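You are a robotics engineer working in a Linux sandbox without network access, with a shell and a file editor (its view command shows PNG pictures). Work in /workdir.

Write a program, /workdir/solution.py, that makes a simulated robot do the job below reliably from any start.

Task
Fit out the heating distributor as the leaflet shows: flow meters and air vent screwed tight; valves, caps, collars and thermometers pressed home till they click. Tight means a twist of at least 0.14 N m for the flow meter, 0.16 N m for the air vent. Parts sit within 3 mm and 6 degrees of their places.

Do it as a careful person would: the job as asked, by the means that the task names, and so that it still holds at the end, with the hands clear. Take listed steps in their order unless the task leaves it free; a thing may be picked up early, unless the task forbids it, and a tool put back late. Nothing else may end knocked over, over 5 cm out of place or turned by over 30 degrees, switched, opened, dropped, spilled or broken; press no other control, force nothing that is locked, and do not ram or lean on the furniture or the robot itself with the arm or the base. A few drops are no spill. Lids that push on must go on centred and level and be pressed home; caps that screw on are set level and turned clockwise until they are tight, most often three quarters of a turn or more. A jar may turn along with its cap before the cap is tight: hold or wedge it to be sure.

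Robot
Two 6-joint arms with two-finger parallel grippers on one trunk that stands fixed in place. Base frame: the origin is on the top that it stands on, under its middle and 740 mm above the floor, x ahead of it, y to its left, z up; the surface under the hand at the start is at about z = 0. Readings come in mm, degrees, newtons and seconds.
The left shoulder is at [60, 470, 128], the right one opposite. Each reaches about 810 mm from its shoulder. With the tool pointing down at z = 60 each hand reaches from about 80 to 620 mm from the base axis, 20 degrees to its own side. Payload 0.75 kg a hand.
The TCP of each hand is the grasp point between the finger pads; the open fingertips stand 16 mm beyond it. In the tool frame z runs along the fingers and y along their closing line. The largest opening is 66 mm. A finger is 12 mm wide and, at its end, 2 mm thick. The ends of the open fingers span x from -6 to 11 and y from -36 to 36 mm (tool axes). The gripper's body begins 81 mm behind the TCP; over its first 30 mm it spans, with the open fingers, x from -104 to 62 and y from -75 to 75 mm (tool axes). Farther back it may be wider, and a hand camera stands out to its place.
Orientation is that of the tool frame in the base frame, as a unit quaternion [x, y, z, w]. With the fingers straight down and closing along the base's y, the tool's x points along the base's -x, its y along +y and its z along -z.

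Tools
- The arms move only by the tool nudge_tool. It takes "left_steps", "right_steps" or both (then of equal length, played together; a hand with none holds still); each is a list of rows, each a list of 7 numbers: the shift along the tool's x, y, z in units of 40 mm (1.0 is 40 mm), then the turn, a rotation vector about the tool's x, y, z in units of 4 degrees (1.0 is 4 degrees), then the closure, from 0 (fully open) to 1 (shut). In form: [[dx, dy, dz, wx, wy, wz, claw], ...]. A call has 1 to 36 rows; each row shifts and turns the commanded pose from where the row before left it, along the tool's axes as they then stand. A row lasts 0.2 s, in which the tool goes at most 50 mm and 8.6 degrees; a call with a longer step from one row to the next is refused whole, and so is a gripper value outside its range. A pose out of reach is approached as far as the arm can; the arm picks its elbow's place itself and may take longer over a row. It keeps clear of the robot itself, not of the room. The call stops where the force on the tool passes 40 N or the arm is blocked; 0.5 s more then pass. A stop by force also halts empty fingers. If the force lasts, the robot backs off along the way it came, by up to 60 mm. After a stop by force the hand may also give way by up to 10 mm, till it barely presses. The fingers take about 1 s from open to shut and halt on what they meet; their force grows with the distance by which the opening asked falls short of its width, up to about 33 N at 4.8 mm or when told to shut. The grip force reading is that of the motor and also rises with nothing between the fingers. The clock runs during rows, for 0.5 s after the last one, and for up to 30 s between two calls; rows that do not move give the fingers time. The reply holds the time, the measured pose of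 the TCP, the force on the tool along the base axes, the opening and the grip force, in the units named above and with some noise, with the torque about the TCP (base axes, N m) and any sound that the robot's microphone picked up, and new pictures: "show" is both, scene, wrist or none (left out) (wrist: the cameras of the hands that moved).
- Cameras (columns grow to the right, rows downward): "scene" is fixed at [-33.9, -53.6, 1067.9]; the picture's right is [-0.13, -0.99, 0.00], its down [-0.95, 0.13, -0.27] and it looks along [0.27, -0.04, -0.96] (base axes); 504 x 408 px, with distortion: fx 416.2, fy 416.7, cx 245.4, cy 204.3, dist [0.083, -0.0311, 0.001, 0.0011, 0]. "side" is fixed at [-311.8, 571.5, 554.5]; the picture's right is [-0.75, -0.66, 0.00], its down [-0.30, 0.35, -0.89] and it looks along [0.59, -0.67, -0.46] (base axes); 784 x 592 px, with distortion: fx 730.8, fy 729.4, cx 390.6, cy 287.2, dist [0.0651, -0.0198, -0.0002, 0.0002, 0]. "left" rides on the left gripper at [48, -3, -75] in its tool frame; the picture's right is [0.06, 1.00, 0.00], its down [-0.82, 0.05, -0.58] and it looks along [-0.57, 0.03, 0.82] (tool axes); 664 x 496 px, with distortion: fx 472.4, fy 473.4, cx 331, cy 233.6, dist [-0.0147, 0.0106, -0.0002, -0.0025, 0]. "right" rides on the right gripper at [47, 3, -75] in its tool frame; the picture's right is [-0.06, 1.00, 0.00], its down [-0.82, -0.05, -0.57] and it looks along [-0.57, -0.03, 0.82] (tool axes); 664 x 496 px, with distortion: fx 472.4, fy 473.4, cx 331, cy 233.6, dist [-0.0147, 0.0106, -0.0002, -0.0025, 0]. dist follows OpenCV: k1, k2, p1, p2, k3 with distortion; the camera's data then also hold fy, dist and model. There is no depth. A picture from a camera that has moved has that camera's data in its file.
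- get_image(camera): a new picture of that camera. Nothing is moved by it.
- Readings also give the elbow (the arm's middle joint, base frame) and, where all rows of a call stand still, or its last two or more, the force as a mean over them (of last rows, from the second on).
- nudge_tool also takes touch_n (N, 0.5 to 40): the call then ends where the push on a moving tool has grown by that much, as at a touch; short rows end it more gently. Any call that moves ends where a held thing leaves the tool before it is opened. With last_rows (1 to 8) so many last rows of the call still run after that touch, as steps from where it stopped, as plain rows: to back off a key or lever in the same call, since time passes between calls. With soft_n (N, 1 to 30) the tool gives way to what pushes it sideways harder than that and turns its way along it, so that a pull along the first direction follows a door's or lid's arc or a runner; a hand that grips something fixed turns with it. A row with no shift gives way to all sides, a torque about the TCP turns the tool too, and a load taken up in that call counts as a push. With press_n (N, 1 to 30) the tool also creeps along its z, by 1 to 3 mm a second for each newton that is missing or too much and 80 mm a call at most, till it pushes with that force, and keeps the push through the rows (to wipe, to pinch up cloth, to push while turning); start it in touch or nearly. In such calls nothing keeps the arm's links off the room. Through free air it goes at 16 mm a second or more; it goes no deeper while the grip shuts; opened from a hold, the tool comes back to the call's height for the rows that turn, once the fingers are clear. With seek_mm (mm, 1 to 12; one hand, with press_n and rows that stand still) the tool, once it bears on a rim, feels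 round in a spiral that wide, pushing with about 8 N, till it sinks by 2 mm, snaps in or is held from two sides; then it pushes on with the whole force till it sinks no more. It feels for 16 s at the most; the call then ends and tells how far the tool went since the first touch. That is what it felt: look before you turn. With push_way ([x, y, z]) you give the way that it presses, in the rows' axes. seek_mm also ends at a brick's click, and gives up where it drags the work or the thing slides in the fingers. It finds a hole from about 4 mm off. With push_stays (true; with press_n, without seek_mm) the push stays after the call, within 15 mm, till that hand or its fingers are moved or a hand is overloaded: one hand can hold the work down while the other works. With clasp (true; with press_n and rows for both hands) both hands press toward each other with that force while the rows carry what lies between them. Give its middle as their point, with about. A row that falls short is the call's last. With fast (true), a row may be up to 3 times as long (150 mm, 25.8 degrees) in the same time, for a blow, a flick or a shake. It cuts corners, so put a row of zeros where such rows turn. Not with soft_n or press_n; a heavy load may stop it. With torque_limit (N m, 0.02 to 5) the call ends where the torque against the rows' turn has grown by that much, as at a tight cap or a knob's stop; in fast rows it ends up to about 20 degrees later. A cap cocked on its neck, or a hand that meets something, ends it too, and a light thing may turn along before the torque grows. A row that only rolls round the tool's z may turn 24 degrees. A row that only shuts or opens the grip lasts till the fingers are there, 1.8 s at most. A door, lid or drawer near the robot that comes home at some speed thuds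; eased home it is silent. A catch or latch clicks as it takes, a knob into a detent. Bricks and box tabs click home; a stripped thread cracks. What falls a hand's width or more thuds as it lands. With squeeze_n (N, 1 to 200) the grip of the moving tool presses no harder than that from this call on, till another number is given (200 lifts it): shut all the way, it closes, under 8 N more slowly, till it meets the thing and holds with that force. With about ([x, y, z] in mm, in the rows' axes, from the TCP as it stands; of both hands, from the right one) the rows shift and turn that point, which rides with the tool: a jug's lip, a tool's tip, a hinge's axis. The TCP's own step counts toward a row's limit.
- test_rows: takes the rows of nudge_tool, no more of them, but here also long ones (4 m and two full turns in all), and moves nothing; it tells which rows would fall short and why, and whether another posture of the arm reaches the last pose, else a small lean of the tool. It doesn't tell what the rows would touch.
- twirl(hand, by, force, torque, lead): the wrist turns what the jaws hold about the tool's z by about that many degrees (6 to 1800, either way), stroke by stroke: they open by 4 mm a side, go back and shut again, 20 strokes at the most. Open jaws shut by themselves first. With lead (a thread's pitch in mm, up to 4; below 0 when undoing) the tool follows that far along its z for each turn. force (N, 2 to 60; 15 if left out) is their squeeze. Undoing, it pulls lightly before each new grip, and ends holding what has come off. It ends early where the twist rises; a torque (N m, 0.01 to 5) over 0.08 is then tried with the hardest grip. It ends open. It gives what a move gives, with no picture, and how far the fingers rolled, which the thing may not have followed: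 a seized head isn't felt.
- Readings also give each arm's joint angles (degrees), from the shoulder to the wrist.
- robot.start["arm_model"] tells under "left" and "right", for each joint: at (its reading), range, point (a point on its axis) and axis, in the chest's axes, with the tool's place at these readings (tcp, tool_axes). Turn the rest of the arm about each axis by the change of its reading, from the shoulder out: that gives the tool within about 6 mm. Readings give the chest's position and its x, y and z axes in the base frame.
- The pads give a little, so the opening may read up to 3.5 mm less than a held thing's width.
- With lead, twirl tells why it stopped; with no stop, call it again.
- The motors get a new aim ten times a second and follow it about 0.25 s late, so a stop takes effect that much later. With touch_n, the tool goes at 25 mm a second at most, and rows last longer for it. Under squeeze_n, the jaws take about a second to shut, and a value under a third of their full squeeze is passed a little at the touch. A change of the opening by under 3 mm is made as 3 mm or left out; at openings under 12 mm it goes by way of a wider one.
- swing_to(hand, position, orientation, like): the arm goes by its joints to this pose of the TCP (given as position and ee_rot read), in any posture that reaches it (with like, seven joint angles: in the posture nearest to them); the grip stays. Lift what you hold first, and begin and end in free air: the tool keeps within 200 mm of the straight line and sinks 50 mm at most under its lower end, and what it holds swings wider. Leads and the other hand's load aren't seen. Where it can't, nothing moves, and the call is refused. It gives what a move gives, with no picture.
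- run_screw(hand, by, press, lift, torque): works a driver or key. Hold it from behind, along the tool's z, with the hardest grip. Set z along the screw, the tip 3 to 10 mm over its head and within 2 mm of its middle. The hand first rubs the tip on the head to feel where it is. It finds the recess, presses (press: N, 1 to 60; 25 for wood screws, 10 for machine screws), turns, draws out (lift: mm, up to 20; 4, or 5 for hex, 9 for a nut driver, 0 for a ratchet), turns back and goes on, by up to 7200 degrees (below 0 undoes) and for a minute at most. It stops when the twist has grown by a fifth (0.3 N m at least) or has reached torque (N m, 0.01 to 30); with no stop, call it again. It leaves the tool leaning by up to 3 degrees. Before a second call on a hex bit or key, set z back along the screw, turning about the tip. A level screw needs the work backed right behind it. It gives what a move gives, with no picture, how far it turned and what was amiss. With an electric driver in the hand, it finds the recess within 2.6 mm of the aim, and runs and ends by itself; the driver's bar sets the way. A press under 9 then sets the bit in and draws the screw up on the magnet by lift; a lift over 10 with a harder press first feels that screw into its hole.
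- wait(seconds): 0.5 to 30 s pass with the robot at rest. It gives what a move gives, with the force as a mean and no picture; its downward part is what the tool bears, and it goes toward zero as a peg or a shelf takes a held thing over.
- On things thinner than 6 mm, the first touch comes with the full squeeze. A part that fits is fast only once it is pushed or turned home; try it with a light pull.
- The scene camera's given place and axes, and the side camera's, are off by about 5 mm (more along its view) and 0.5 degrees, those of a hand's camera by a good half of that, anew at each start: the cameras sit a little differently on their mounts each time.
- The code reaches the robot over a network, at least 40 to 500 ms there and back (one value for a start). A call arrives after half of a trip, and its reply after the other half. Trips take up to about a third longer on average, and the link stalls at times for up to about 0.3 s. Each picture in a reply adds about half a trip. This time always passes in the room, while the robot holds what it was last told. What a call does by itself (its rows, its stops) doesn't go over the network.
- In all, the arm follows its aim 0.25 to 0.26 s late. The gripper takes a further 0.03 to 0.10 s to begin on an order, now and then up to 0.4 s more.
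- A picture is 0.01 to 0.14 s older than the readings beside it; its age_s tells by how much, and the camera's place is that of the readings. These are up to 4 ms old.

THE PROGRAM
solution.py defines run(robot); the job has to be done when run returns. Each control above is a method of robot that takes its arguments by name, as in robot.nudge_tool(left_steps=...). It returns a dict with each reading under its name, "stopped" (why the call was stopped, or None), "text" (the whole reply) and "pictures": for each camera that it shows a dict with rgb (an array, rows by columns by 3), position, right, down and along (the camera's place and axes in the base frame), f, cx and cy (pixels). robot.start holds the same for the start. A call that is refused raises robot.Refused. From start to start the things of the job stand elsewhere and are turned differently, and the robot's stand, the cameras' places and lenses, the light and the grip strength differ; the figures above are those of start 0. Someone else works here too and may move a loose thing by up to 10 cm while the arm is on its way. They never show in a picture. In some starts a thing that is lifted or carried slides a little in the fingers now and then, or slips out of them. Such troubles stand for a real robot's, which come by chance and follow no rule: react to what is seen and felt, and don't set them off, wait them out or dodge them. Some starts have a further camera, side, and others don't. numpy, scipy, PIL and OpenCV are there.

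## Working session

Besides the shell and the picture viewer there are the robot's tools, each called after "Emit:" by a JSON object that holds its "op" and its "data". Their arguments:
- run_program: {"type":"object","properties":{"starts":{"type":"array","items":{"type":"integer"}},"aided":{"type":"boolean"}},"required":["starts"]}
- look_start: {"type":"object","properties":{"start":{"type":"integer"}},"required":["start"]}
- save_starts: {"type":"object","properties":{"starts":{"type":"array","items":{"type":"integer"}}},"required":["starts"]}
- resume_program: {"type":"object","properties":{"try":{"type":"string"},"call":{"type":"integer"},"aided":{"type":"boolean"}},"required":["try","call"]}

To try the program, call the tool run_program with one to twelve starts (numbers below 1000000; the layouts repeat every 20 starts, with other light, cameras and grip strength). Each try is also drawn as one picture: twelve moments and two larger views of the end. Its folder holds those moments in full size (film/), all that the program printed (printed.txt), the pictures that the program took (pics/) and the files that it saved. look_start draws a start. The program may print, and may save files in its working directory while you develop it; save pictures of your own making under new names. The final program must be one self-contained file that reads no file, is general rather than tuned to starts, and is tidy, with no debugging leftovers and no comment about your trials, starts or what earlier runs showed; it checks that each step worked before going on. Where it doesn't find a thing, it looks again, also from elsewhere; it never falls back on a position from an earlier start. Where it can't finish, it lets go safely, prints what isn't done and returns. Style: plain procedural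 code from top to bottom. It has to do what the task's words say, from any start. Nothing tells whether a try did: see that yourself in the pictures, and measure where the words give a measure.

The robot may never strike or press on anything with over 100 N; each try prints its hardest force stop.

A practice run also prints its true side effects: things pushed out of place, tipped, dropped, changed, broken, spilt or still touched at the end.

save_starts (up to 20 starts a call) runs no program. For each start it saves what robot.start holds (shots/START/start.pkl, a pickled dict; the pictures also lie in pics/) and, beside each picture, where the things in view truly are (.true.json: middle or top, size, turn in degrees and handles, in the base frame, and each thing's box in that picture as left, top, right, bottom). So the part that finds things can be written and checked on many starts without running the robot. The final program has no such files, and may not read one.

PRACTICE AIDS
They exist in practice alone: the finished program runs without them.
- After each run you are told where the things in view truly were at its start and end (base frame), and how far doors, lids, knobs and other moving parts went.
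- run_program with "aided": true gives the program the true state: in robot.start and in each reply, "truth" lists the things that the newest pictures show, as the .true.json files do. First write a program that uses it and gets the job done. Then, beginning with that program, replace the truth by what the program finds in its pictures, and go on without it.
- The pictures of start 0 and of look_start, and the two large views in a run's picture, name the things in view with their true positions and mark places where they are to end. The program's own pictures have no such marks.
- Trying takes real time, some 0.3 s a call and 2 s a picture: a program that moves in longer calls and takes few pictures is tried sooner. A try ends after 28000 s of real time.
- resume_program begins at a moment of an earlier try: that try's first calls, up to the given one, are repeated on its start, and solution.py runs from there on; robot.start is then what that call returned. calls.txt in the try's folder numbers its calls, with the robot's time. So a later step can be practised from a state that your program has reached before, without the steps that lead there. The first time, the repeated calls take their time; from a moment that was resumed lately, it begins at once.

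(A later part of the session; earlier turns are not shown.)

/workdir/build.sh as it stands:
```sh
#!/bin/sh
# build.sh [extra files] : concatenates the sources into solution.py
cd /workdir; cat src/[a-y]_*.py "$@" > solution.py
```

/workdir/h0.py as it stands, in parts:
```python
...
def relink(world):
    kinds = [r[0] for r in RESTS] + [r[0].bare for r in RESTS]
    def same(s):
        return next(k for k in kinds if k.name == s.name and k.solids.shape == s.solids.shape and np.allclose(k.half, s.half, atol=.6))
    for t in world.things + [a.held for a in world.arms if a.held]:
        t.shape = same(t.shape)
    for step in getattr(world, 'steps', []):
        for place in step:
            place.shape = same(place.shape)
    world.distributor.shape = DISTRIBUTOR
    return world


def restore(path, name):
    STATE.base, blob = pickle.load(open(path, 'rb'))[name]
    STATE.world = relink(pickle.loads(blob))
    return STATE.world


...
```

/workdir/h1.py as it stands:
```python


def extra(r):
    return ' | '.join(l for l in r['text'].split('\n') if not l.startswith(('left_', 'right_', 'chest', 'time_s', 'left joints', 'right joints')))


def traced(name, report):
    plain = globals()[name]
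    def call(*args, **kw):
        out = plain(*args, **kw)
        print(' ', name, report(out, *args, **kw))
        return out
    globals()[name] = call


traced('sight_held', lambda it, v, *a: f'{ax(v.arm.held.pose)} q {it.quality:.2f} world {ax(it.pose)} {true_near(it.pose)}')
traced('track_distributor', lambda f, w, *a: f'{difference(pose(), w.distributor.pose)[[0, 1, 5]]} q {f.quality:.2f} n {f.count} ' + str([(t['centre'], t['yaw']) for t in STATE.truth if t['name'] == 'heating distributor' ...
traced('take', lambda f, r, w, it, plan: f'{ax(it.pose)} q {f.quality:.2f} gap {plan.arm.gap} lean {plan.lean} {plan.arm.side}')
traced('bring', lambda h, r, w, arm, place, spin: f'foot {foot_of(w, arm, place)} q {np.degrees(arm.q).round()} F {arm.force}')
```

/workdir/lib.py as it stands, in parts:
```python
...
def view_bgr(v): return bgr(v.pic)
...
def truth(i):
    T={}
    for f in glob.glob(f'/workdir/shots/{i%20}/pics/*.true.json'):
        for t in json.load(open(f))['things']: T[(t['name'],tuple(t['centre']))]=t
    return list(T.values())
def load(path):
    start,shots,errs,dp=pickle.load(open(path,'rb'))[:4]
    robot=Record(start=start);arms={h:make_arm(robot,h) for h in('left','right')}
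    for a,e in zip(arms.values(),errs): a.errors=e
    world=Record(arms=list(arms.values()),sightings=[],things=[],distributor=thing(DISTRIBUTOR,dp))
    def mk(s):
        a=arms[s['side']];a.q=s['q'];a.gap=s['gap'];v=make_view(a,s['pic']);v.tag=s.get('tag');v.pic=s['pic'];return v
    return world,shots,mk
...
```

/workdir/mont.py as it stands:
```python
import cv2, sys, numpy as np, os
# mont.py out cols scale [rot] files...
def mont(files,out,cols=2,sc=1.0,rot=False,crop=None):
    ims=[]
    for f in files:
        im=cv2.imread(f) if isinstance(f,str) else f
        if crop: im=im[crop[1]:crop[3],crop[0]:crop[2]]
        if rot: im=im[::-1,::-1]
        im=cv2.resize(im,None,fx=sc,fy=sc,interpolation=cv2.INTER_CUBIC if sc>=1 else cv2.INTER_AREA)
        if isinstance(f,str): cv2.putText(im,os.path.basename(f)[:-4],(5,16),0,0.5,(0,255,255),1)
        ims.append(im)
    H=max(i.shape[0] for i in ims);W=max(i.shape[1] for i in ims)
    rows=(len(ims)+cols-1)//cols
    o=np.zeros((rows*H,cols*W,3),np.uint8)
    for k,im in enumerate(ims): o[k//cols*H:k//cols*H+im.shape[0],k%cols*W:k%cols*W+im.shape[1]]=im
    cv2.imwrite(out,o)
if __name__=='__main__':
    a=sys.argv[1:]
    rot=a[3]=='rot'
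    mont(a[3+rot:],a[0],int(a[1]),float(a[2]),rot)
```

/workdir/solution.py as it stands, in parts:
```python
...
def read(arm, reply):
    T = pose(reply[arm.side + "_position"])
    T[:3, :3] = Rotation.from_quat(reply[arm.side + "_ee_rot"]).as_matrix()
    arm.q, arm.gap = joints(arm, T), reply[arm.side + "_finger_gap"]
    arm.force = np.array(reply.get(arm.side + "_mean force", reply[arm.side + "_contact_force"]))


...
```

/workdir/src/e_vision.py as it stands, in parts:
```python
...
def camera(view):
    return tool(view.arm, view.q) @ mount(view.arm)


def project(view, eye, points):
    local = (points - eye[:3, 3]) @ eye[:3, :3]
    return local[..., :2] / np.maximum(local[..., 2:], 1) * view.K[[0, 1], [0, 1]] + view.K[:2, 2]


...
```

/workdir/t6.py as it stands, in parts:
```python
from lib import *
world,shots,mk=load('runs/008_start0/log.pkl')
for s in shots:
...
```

Emit:
{"op": "resume_program", "data": {"try": "014_start0", "call": 153, "aided": true}}

```text
start 0: the program crashed; ended at 375 s after 0 calls; force stops 0; side effects: none; picture: runs/015_start0/film.png
truly, at the start (base frame, mm): heating distributor middle [290.0, -45.0, 47.0], turned -90.0 degrees; valve insert middle [338.0, 341.0, 21.0], turned -90.0 degrees; valve cap middle [268.0, 341.0, 18.0], turned -90.0 degrees; flow meter middle [329.0, -246.0, 19.0], turned -121.0 degrees; locking collar middle [247.0, -262.0, 10.0], turned 167.0 degrees; valve insert middle [324.0, 228.0, 16.0], turned 68.0 degrees; valve cap middle [296.0, 277.0, 18.0], turned 148.0 degrees; flow meter middle [311.0, -340.0, 16.0], turned -42.0 degrees; locking collar middle [260.0, -365.0, 10.0], turned -90.0 degrees; valve insert middle [240.0, 289.0, 16.0], turned 19.0 degrees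; valve cap middle [240.0, 176.0, 18.0], turned 161.0 degrees; flow meter middle [330.0, -443.0, 37.0], turned -90.0 degrees; locking collar middle [260.0, -443.0, 10.0], turned -90.0 degrees; air vent middle [400.0, -443.0, 37.0], turned -90.0 degrees; red thermometer middle [400.0, -287.0, 23.0], turned -90.0 degrees; blue thermometer middle [407.0, 263.0, 23.0], turned -90.0 degrees
truly, at the end (base frame, mm): heating distributor middle [292.0, -46.0, 47.0], turned -90.0 degrees; valve insert middle [251.0, 4.0, 89.0], turned -132.0 degrees; valve cap middle [251.0, 4.0, 99.0], turned -122.0 degrees; flow meter middle [329.0, -246.0, 19.0], turned -108.0 degrees; locking collar middle [247.0, -262.0, 10.0], turned 167.0 degrees; valve insert middle [326.0, 227.0, 16.0], turned 19.0 degrees; valve cap middle [296.0, 277.0, 18.0], turned 148.0 degrees; flow meter middle [310.0, -340.0, 16.0], turned -42.0 degrees; locking collar middle [260.0, -365.0, 10.0], turned -90.0 degrees; valve insert middle [242.0, 285.0, 16.0], turned -44.0 degrees; valve cap middle [240.0, 176.0, 18.0], turned 161.0 degrees; flow meter middle [332.0, -107.0, 105.0], turned -146.0 degrees; locking collar middle [332.0, -107.0, 96.0], turned -49.0 degrees; air vent middle [332.0, -163.0, 109.0], turned -161.0 degrees; red thermometer middle [400.0, -287.0, 23.0], turned -90.0 degrees; blue thermometer middle [251.0, 60.0, 91.0], turned -21.0 degrees
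Traceback (most recent call last):
  File "solution.py", line 1242, in run
    experiment(robot)
    ~~~~~~~~~~^^^^^^^
  File "solution.py", line 1268, in experiment
    world = restore('/workdir/runs/014_start0/marks.pkl', 'end')
  File "solution.py", line 1218, in restore
    STATE.world = relink(pickle.loads(blob))
                  ~~~~~~^^^^^^^^^^^^^^^^^^^^
  File "solution.py", line 1208, in relink
    t.shape = same(t.shape)
              ~~~~^^^^^^^^^
  File "solution.py", line 1206, in same
    return next(k for k in kinds if k.name == s.name and k.solids.shape == s.solids.shape and np.allclose(k.half, s.half, atol=.6))
StopIteration
Traceback (most recent call last):
  File "solution.py", line 1245, in run
    dump(robot)
    ~~~~^^^^^^^
  File "solution.py", line 1224, in dump
    pickle.dump((robot.start, SHOTS, [a.errors for a in w.arms], w.distributor.pose), open('log.pkl', 'wb'))
                                                        ^^^^^^
AttributeError: 'NoneType' object has no attribute 'arms'
```

```bash
cd /workdir; cut -c1-260 runs/015_start0/printed.txt | head -24
```

```text
Traceback (most recent call last):
  File "solution.py", line 1242, in run
    experiment(robot)
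    ~~~~~~~~~~^^^^^^^
  File "solution.py", line 1268, in experiment
    world = restore('/workdir/runs/014_start0/marks.pkl', 'end')
  File "solution.py", line 1218, in restore
    STATE.world = relink(pickle.loads(blob))
                  ~~~~~~^^^^^^^^^^^^^^^^^^^^
  File "solution.py", line 1208, in relink
    t.shape = same(t.shape)
              ~~~~^^^^^^^^^
  File "solution.py", line 1206, in same
    return next(k for k in kinds if k.name == s.name and k.solids.shape == s.solids.shape and np.allclose(k.half, s.half, atol=.6))
StopIteration
Traceback (most recent call last):
  File "solution.py", line 1245, in run
    dump(robot)
    ~~~~^^^^^^^
  File "solution.py", line 1224, in dump
```

```bash
cd /workdir && sed -i 's/kinds = \[r\[0\] for r in RESTS\] + \[r\[0\].bare for r in RESTS\]/kinds = [r[0] for r in RESTS] + [r[0].bare for r in RESTS] + [METER_NEST, VENT_NEST, VALVE_NEST, STEM_NEST]/; s/np.allclose(k.half, s.half, atol=.6))/np.allclose(k.half, s.half, atol=1.1) and abs(k.solids[0, 4] - s.solids[0, 4]) < .6)/' h0.py && ./build.sh k0.py h0.py h1.py x6.py && python3 -c "
exec(open('solution.py').read());restore('/workdir/runs/014_start0/marks.pkl', 'end');print('ok')"
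```

```text
ok
```

Emit:
{"op": "resume_program", "data": {"try": "014_start0", "call": 153, "aided": true}}

```text
start 0: the program ran to its end; ended at 439 s after 25 calls; force stops 0; side effects: none; picture: runs/016_start0/film.png
truly, at the start (base frame, mm): heating distributor middle [290.0, -45.0, 47.0], turned -90.0 degrees; valve insert middle [338.0, 341.0, 21.0], turned -90.0 degrees; valve cap middle [268.0, 341.0, 18.0], turned -90.0 degrees; flow meter middle [329.0, -246.0, 19.0], turned -121.0 degrees; locking collar middle [247.0, -262.0, 10.0], turned 167.0 degrees; valve insert middle [324.0, 228.0, 16.0], turned 68.0 degrees; valve cap middle [296.0, 277.0, 18.0], turned 148.0 degrees; flow meter middle [311.0, -340.0, 16.0], turned -42.0 degrees; locking collar middle [260.0, -365.0, 10.0], turned -90.0 degrees; valve insert middle [240.0, 289.0, 16.0], turned 19.0 degrees; valve cap middle [240.0, 176.0, 18.0], turned 161.0 degrees; flow meter middle [330.0, -443.0, 37.0], turned -90.0 degrees; locking collar middle [260.0, -443.0, 10.0], turned -90.0 degrees; air vent middle [400.0, -443.0, 37.0], turned -90.0 degrees; red thermometer middle [400.0, -287.0, 23.0], turned -90.0 degrees; blue thermometer middle [407.0, 263.0, 23.0], turned -90.0 degrees
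truly, at the end (base frame, mm): heating distributor middle [292.0, -46.0, 47.0], turned -90.0 degrees; valve cap middle [251.0, 4.0, 99.0], turned -122.0 degrees; flow meter middle [329.0, -246.0, 19.0], turned -108.0 degrees; locking collar middle [247.0, -262.0, 10.0], turned 167.0 degrees; valve insert middle [326.0, 227.0, 16.0], turned 19.0 degrees; valve cap middle [296.0, 277.0, 18.0], turned 148.0 degrees; flow meter middle [310.0, -340.0, 16.0], turned -42.0 degrees; locking collar middle [260.0, -365.0, 10.0], turned -90.0 degrees; valve insert middle [242.0, 285.0, 16.0], turned -44.0 degrees; valve cap middle [240.0, 176.0, 18.0], turned 161.0 degrees; flow meter middle [332.0, -108.0, 105.0], turned -146.0 degrees; locking collar middle [332.0, -108.0, 96.0], turned -49.0 degrees; air vent middle [332.0, -164.0, 105.0], turned -161.0 degrees; red thermometer middle [400.0, -287.0, 23.0], turned -90.0 degrees; blue thermometer middle [251.0, 60.0, 91.0], turned -21.0 degrees; meter tray middle [330.0, -365.0, 13.0], turned -90.0 degrees
163.0, 109.0], -160.0, 0) 
 turn t 391.4 roll 134 off [0.03 0.49 -2.18] F [-6.00 -6.00 -3.00] Mz 0.13 gap 28.9 ([332.0, -164.0, 108.0], -70.0, 0) 
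back t 395.1 roll -134 off [0.72 -0.21 -1.80] F [4.00 5.00 1.00] Mz -0.05 gap 37.8 ([332.0, -164.0, 108.0], -70.0, 0) 
shut t 396.4 roll -135 off [0.62 -0.19 -1.77] F [0.00 1.00 -0.00] Mz -0.05 gap 28.9 ([332.0, -164.0, 108.0], -70.0, 0) 
 turn t 401.5 roll 135 off [0.13 0.19 -2.58] F [0.00 1.00 0.00] Mz 0.03 gap 28.9 ([332.0, -163.0, 107.0], 20.0, 0) 
back t 405.3 roll -135 off [0.65 -0.08 -2.25] F [3.00 4.00 1.00] Mz -0.05 gap 37.8 ([332.0, -163.0, 107.0], 20.0, 0) 
shut t 406.6 roll -135 off [1.04 -0.23 -2.42] F [1.00 0.00 0.00] Mz 0.05 gap 28.9 ([332.0, -163.0, 107.0], 20.0, 0) 
 turn t 411.7 roll 134 off [0.06 0.76 -3.29] F [0.00 1.00 -0.00] Mz 0.09 gap 28.9 ([332.0, -164.0, 106.0], 111.0, 0) 
back t 415.5 roll -135 off [0.83 -0.59 -2.97] F [1.00 2.00 -0.00] Mz -0.05 gap 37.8 ([332.0, -163.0, 106.0], 111.0, 0) 
shut t 416.9 roll -135 off [0.65 -0.26 -2.93] F [2.00 3.00 1.00] Mz -0.06 gap 28.9 ([332.0, -164.0, 106.0], 111.0, 0) 
 turn t 421.8 roll 130 off [0.15 -0.11 -3.87] F [-1.00 1.00 -0.00] Mz -0.31 gap 28.9 ([332.0, -163.0, 105.0], -153.0, 0) stopped in row 13 (right hand): the torque grew by the amount asked; t
## tight call 168
back t 423.9 roll 39 off [-0.15 -0.26 -3.82] F [-3.00 -2.00 -2.00] Mz 0.03 gap 37.8 ([332.0, -163.0, 105.0], -153.0, 0) 
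shut t 425.2 roll 39 off [-0.07 -0.30 -3.77] F [1.00 1.00 1.00] Mz -0.02 gap 28.9 ([332.0, -163.0, 105.0], -153.0, 0) 
 more t 426.9 roll 40 off [-0.06 -0.32 -3.78] F [-1.00 -2.00 0.00] Mz 0.34 gap 28.9 ([332.0, -163.0, 105.0], -155.0, 0) 
 more t 428.6 roll 43 off [0.04 -0.31 -3.77] F [2.00 1.00 2.00] Mz 0.37 gap 28.9 ([332.0, -163.0, 105.0], -158.0, 0) 
 more t 430.2 roll 46 off [-0.06 -0.32 -3.79] F [1.00 1.00 1.00] Mz 0.42 gap 28.9 ([332.0, -163.0, 105.0], -160.0, 0) 
 more t 432.1 roll 48 off [-0.06 -0.30 -3.76] F [0.00 -0.00 0.00] Mz 0.49 gap 28.9 ([332.0, -163.0, 105.0], -160.0, 0) 
 more t 433.7 roll 68 off [-0.66 -0.12 -3.78] F [-0.00 -1.00 1.00] Mz 0.58 gap 28.9 ([332.0, -163.0, 105.0], -160.0, 0) 
 more t 435.4 roll 89 off [-1.15 0.97 -3.67] F [1.00 1.00 2.00] Mz 0.52 gap 28.7 ([332.0, -163.0, 105.0], -160.0, 0) 
 more t 437.1 roll 110 off [-3.34 4.77 -3.48] F [-0.00 4.00 -0.00] Mz 0.18 gap 27.9 ([332.0, -164.0, 105.0], -161.0, 0) 
open t 438.4 roll 110 off [-0.40 1.94 -3.69] F [2.00 4.00 0.00] Mz 0.04 gap 37.8 ([332.0, -164.0, 105.0], -161.0, 0)
```

```bash
cd /workdir; cut -c1-260 runs/016_start0/printed.txt | head -14
```

```text
  track_distributor [286.20 -49.95 0.32] q 0.56 n 604 [([292.0, -46.0, 47.0], -90.0)]
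down t 385.4 roll -135 off [0.70 -0.57 -0.58] F [1.00 4.00 6.00] Mz -0.05 gap 37.6 ([332.0, -163.0, 109.0], -161.0, 0) 
shut t 387.9 roll -135 off [0.82 -0.27 -0.97] F [1.00 0.00 -0.00] Mz -0.01 gap 28.9 ([332.0, -163.0, 109.0], -160.0, 0) 
 turn t 391.4 roll 134 off [0.03 0.49 -2.18] F [-6.00 -6.00 -3.00] Mz 0.13 gap 28.9 ([332.0, -164.0, 108.0], -70.0, 0) 
back t 395.1 roll -134 off [0.72 -0.21 -1.80] F [4.00 5.00 1.00] Mz -0.05 gap 37.8 ([332.0, -164.0, 108.0], -70.0, 0) 
shut t 396.4 roll -135 off [0.62 -0.19 -1.77] F [0.00 1.00 -0.00] Mz -0.05 gap 28.9 ([332.0, -164.0, 108.0], -70.0, 0) 
 turn t 401.5 roll 135 off [0.13 0.19 -2.58] F [0.00 1.00 0.00] Mz 0.03 gap 28.9 ([332.0, -163.0, 107.0], 20.0, 0) 
back t 405.3 roll -135 off [0.65 -0.08 -2.25] F [3.00 4.00 1.00] Mz -0.05 gap 37.8 ([332.0, -163.0, 107.0], 20.0, 0) 
shut t 406.6 roll -135 off [1.04 -0.23 -2.42] F [1.00 0.00 0.00] Mz 0.05 gap 28.9 ([332.0, -163.0, 107.0], 20.0, 0) 
 turn t 411.7 roll 134 off [0.06 0.76 -3.29] F [0.00 1.00 -0.00] Mz 0.09 gap 28.9 ([332.0, -164.0, 106.0], 111.0, 0) 
back t 415.5 roll -135 off [0.83 -0.59 -2.97] F [1.00 2.00 -0.00] Mz -0.05 gap 37.8 ([332.0, -163.0, 106.0], 111.0, 0) 
shut t 416.9 roll -135 off [0.65 -0.26 -2.93] F [2.00 3.00 1.00] Mz -0.06 gap 28.9 ([332.0, -164.0, 106.0], 111.0, 0) 
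 turn t 421.8 roll 130 off [0.15 -0.11 -3.87] F [-1.00 1.00 -0.00] Mz -0.31 gap 28.9 ([332.0, -163.0, 105.0], -153.0, 0) stopped in row 13 (right hand): the torque grew by the amount asked; t
## tight call 168
```

```bash
cd /workdir
cat > t11.py <<'EOF'
from lib import *
world,shots,mk=load('runs/008_start0/log.pkl')
ims=[]
for s in [s for s in shots if s['tag']=='over']:
    v=mk(s);eye=camera(v);im=view_bgr(v)
    cy=265 if s['side']=='left' else -364
    X,Y=np.meshgrid(np.arange(460,190,-.4),np.arange(cy+150,cy-150,-.4),indexing='ij')
    px=project(v,eye,np.dstack([X,Y,0*X+12])).astype(np.float32)
    o=cv2.remap(im,px,None,cv2.INTER_LINEAR)
    for x in range(200,461,20): cv2.putText(o,str(x),(0,int((460-x)/.4)+4),0,.4,(0,255,255));cv2.line(o,(30,int((460-x)/.4)),(45,int((460-x)/.4)),(0,255,255))
    for y in range(-140,141,20): cv2.putText(o,str(y),(int((150-y)/.4)-12,12),0,.4,(0,255,255));cv2.line(o,(int((150-y)/.4),15),(int((150-y)/.4),30),(0,255,255))
    ims.append(o)
mont(ims,'v/a.png',2,1)
EOF
python3 t11.py; python3 - <<'EOF'
import json,glob
for i in range(20):
    for f in glob.glob(f'/workdir/shots/{i}/pics/*.true.json'):
        for t in json.load(open(f))['things']:
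            if 'tray' in t['name']: print(i,t)
EOF
python3 -c "
import pickle
C=pickle.load(open('/workdir/runs/014_start0/calls.pkl','rb'))
print({str(t) for c in C for t in c['reply'].get('truth',[]) if 'tray' in t['name'] and c is C[-1]})"
```

```text
set()
```

View /workdir/v/a.png

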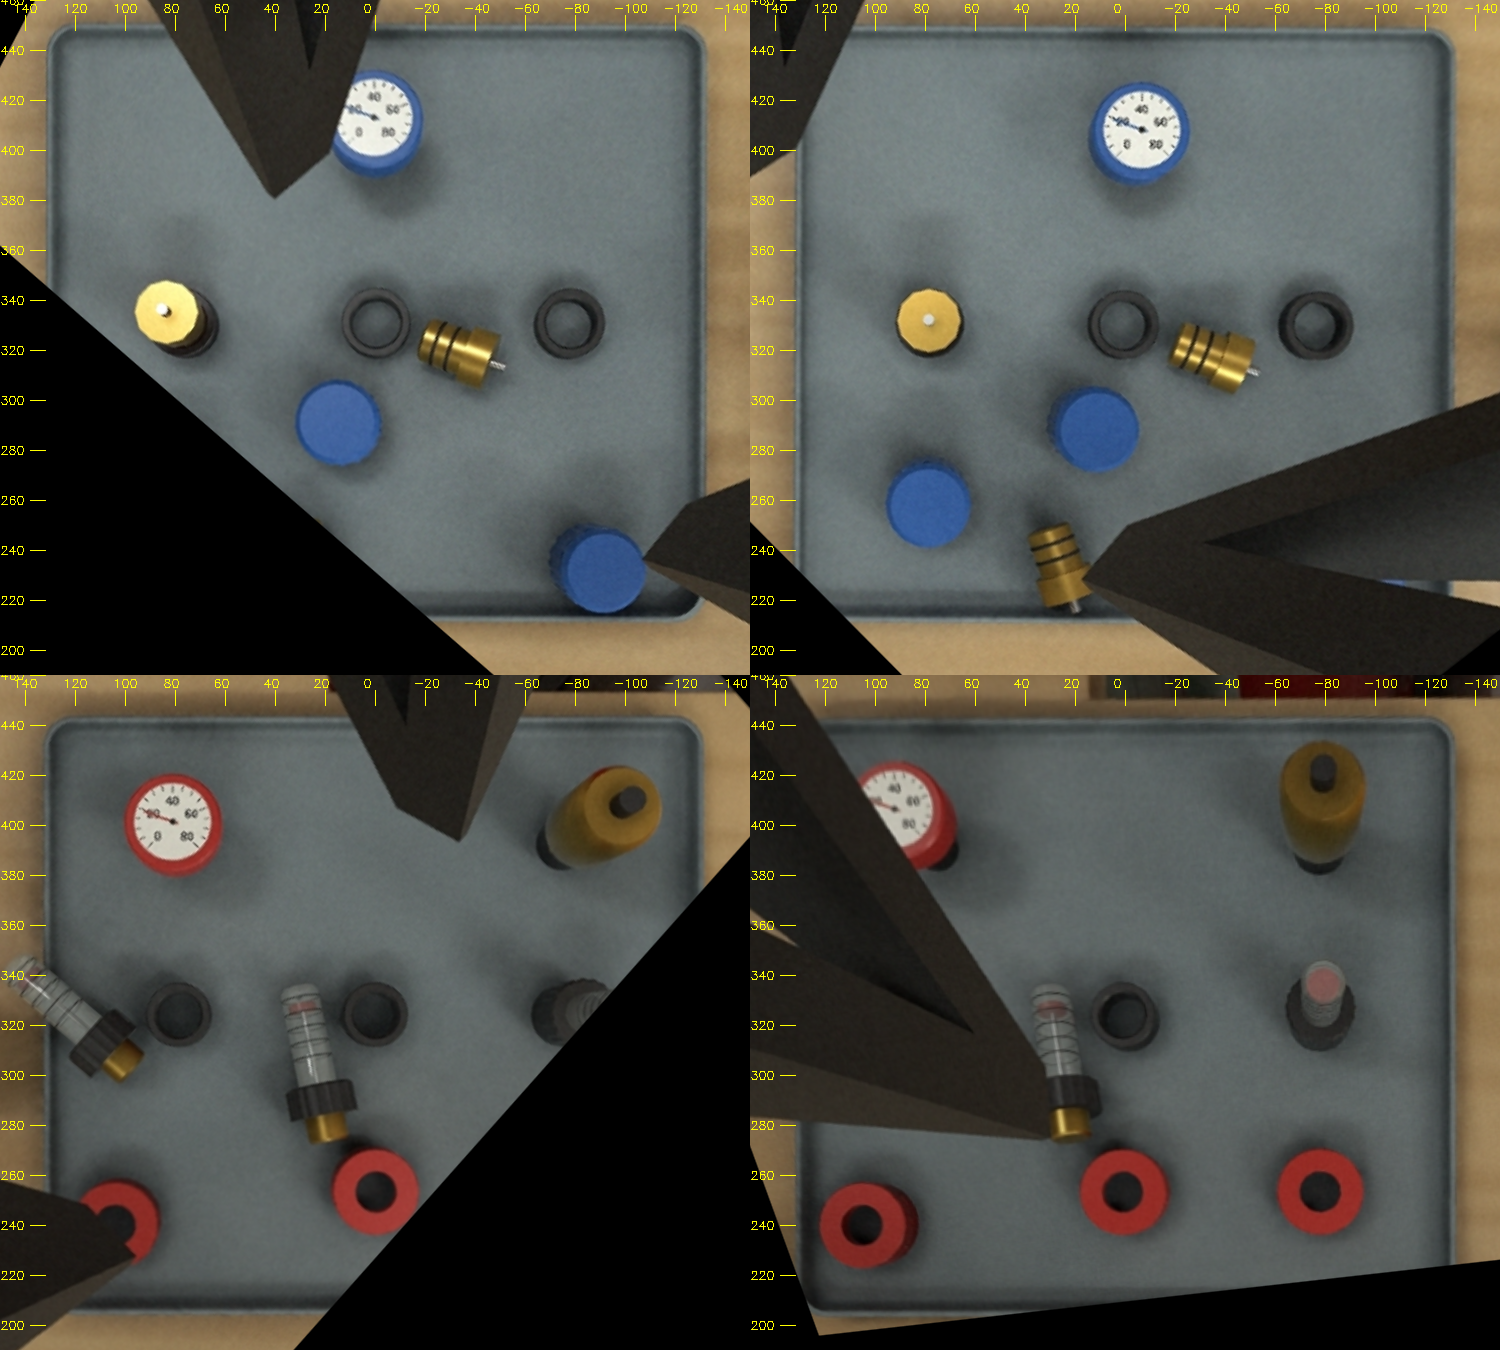

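```bash
cd /workdir && python3 - <<'EOF'
from lib import *
for i in range(20):
    T=truth(i)
    g=lambda n:[(t['centre'][:2],t['yaw'],t['tilt']) for t in T if t['name']==n]
    print(i,g('heating distributor'),g('red thermometer'),g('air vent'),g('blue thermometer'))
EOF
ls runs/00[2-4]*/pics | head -70
```

```text
0 [([290.0, -45.0], -90.0, 0)] [([400.0, -287.0], -90.0, 0)] [([400.0, -443.0], -90.0, 0)] [([407.0, 263.0], -90.0, 0)]
1 [([309.0, 40.0], -89.0, 0)] [([400.0, -187.0], -90.0, 0)] [([400.0, -343.0], -90.0, 0)] [([403.0, 358.0], -89.0, 0)]
2 [([316.0, 10.0], -91.0, 0)] [([400.0, -237.0], -90.0, 0)] [([400.0, -393.0], -90.0, 0)] [([400.0, 315.0], -90.0, 0)]
3 [([301.0, -5.0], -88.0, 0)] [([400.0, -237.0], -90.0, 0)] [([400.0, -393.0], -90.0, 0)] [([401.0, 313.0], -93.0, 0)]
4 [([298.0, 0.0], -84.0, 0)] [([400.0, -237.0], -90.0, 0)] [([400.0, -393.0], -90.0, 0)] [([402.0, 319.0], -87.0, 0)]
5 [([320.0, 0.0], -90.0, 0)] [([400.0, -237.0], -90.0, 0)] [([400.0, -393.0], -90.0, 0)] [([400.0, 315.0], -90.0, 0)]
6 [([293.0, -49.0], -89.0, 0)] [([397.0, -289.0], -90.0, 0)] [([398.0, -445.0], -90.0, 0)] [([402.0, 258.0], -89.0, 0)]
7 [([320.0, 0.0], -90.0, 0)] [([400.0, -237.0], -90.0, 0)] [([400.0, -393.0], -90.0, 0)] [([400.0, 315.0], -90.0, 0)]
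8 [([300.0, -2.0], -84.0, 0)] [([400.0, -237.0], -90.0, 0)] [([400.0, -393.0], -90.0, 0)] [([398.0, 326.0], -91.0, 0)]
9 [([320.0, 0.0], -90.0, 0)] [([400.0, -237.0], -90.0, 0)] [([400.0, -393.0], -90.0, 0)] [([395.0, 315.0], -92.0, 0)]
10 [([292.0, -3.0], -87.0, 0)] [([400.0, -237.0], -90.0, 0)] [([400.0, -393.0], -90.0, 0)] [([400.0, 315.0], -90.0, 0)]
11 [([320.0, 0.0], -90.0, 0)] [([400.0, -237.0], -90.0, 0)] [([400.0, -393.0], -90.0, 0)] [([407.0, 327.0], -85.0, 0)]
12 [([316.0, -55.0], -91.0, 0)] [([400.0, -287.0], -90.0, 0)] [([400.0, -443.0], -90.0, 0)] [([400.0, 265.0], -90.0, 0)]
13 [([315.0, 55.0], -89.0, 0)] [([400.0, -187.0], -90.0, 0)] [([400.0, -343.0], -90.0, 0)] [([400.0, 365.0], -90.0, 0)]
14 [([294.0, -9.0], -88.0, 0)] [([400.0, -237.0], -90.0, 0)] [([400.0, -393.0], -90.0, 0)] [([404.0, 322.0], -92.0, 0)]
15 [([306.0, 4.0], -89.0, 0)] [([400.0, -237.0], -90.0, 0)] [([400.0, -393.0], -90.0, 0)] [([407.0, 317.0], -90.0, 0)]
16 [([300.0, 10.0], -90.0, 0)] [([393.0, -232.0], -89.0, 0)] [([397.0, -388.0], -89.0, 0)] [([400.0, 315.0], -90.0, 0)]
17 [([306.0, -56.0], -87.0, 0)] [([400.0, -287.0], -90.0, 0)] [([400.0, -443.0], -90.0, 0)] [([403.0, 278.0], -89.0, 0)]
18 [([309.0, 7.0], -87.0, 0)] [([400.0, -237.0], -90.0, 0)] [([400.0, -393.0], -90.0, 0)] [([405.0, 317.0], -91.0, 0)]
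19 [([290.0, 42.0], -92.0, 0)] [([400.0, -187.0], -90.0, 0)] [([400.0, -343.0], -90.0, 0)] [([399.0, 371.0], -91.0, 0)]
runs/002_start0/pics:
000_left.json
000_left.png
000_right.json
000_right.png
000_scene.json
000_scene.png
000_side.json
000_side.png
004_left.json
004_left.png
011_right.json
011_right.png
012_right.json
012_right.png
013_right.json
013_right.png
015_right.json
015_right.png
016_right.json
016_right.png
017_right.json
017_right.png
018_right.json
018_right.png
020_right.json
020_right.png
021_right.json
021_right.png
023_right.json
023_right.png
024_right.json
024_right.png
025_left.json
025_left.png
027_left.json
027_left.png
027_scene.json
027_scene.png

runs/003_start0/pics:
000_left.json
000_left.png
000_right.json
000_right.png
000_scene.json
000_scene.png
000_side.json
000_side.png
002_right.json
002_right.png
003_right.json
003_right.png
005_right.json
005_right.png
006_right.json
006_right.png
007_right.json
007_right.png
009_right.json
009_right.png
010_right.json
010_right.png
011_right.json
011_right.png
013_right.json
013_right.png
014_right.json
014_right.png
015_right.json
```

```bash
cd /workdir && python3 - <<'EOF'
import glob,cv2
from mont import mont
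fs=sorted(glob.glob('runs/002_start0/pics/0[0-2]*_[lr]*.png'))
mont(fs,'v/a.png',6,.4,True)
EOF
```

```text
(no output)
```

View /workdir/v/a.png

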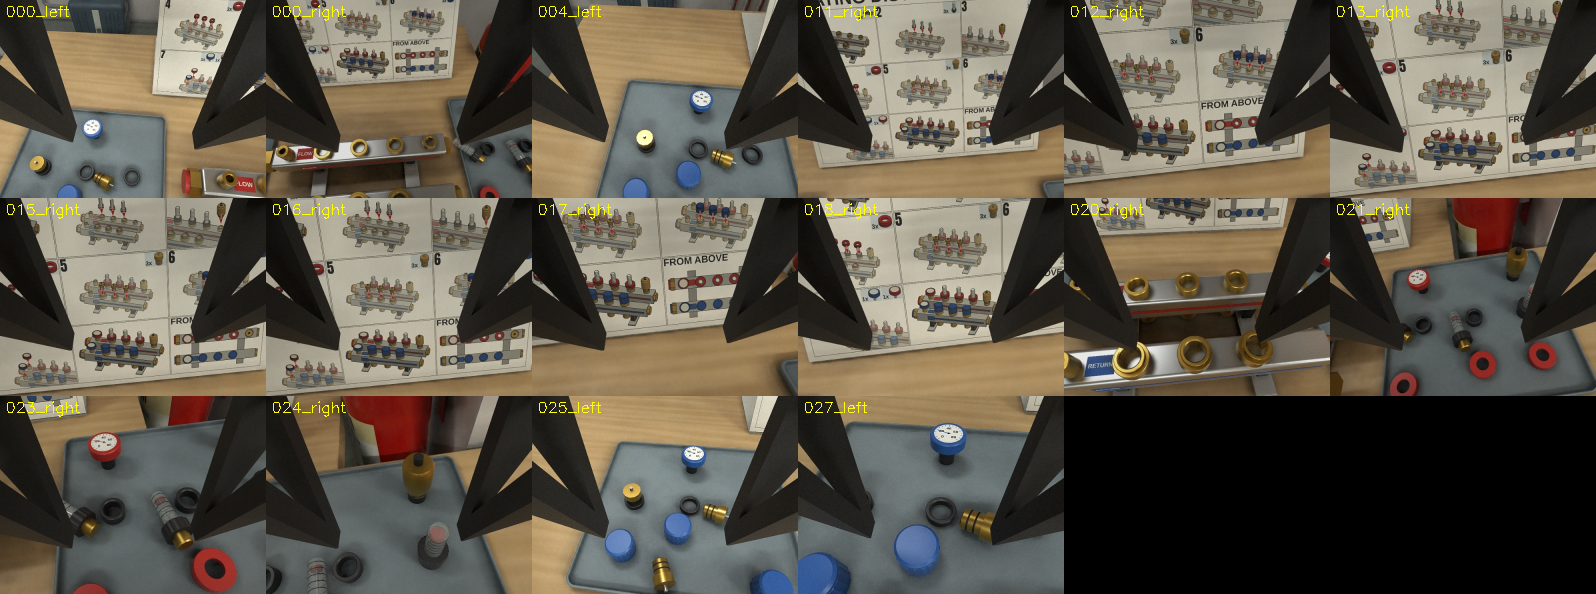

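```bash
cd /workdir; ls; ls src runs; wc -l src/*; cat build.sh
```

```text
build.sh
h0.py
h1.py
k0.py
lib.py
mont.py
old
pics
runs
shots
solution.py
src
start0
t1.py
t10.py
t11.py
t2.py
t3.py
t4.py
t5.py
t6.py
t7.py
t8.py
t9.py
v
x1.py
x2.py
x3.py
x4.py
x5.py
x6.py
xc.py
runs:
002_start0
003_start0
004_start0
005_start0
006_start0
007_start0
008_start0
009_start0
010_start0
011_start0
012_start0
013_start0
014_start0
015_start0
016_start0

src:
a_head.py
b_geom.py
c_shapes.py
d_arm.py
e_vision.py
f_room.py
g_calib.py
h_survey.py
i_plan.py
j_hands.py
   21 src/a_head.py
   72 src/b_geom.py
  134 src/c_shapes.py
  185 src/d_arm.py
  231 src/e_vision.py
  137 src/f_room.py
   79 src/g_calib.py
  121 src/h_survey.py
  106 src/i_plan.py
   67 src/j_hands.py
 1153 total
#!/bin/sh
# build.sh [extra files] : concatenates the sources into solution.py
cd /workdir; cat src/[a-y]_*.py "$@" > solution.py
```

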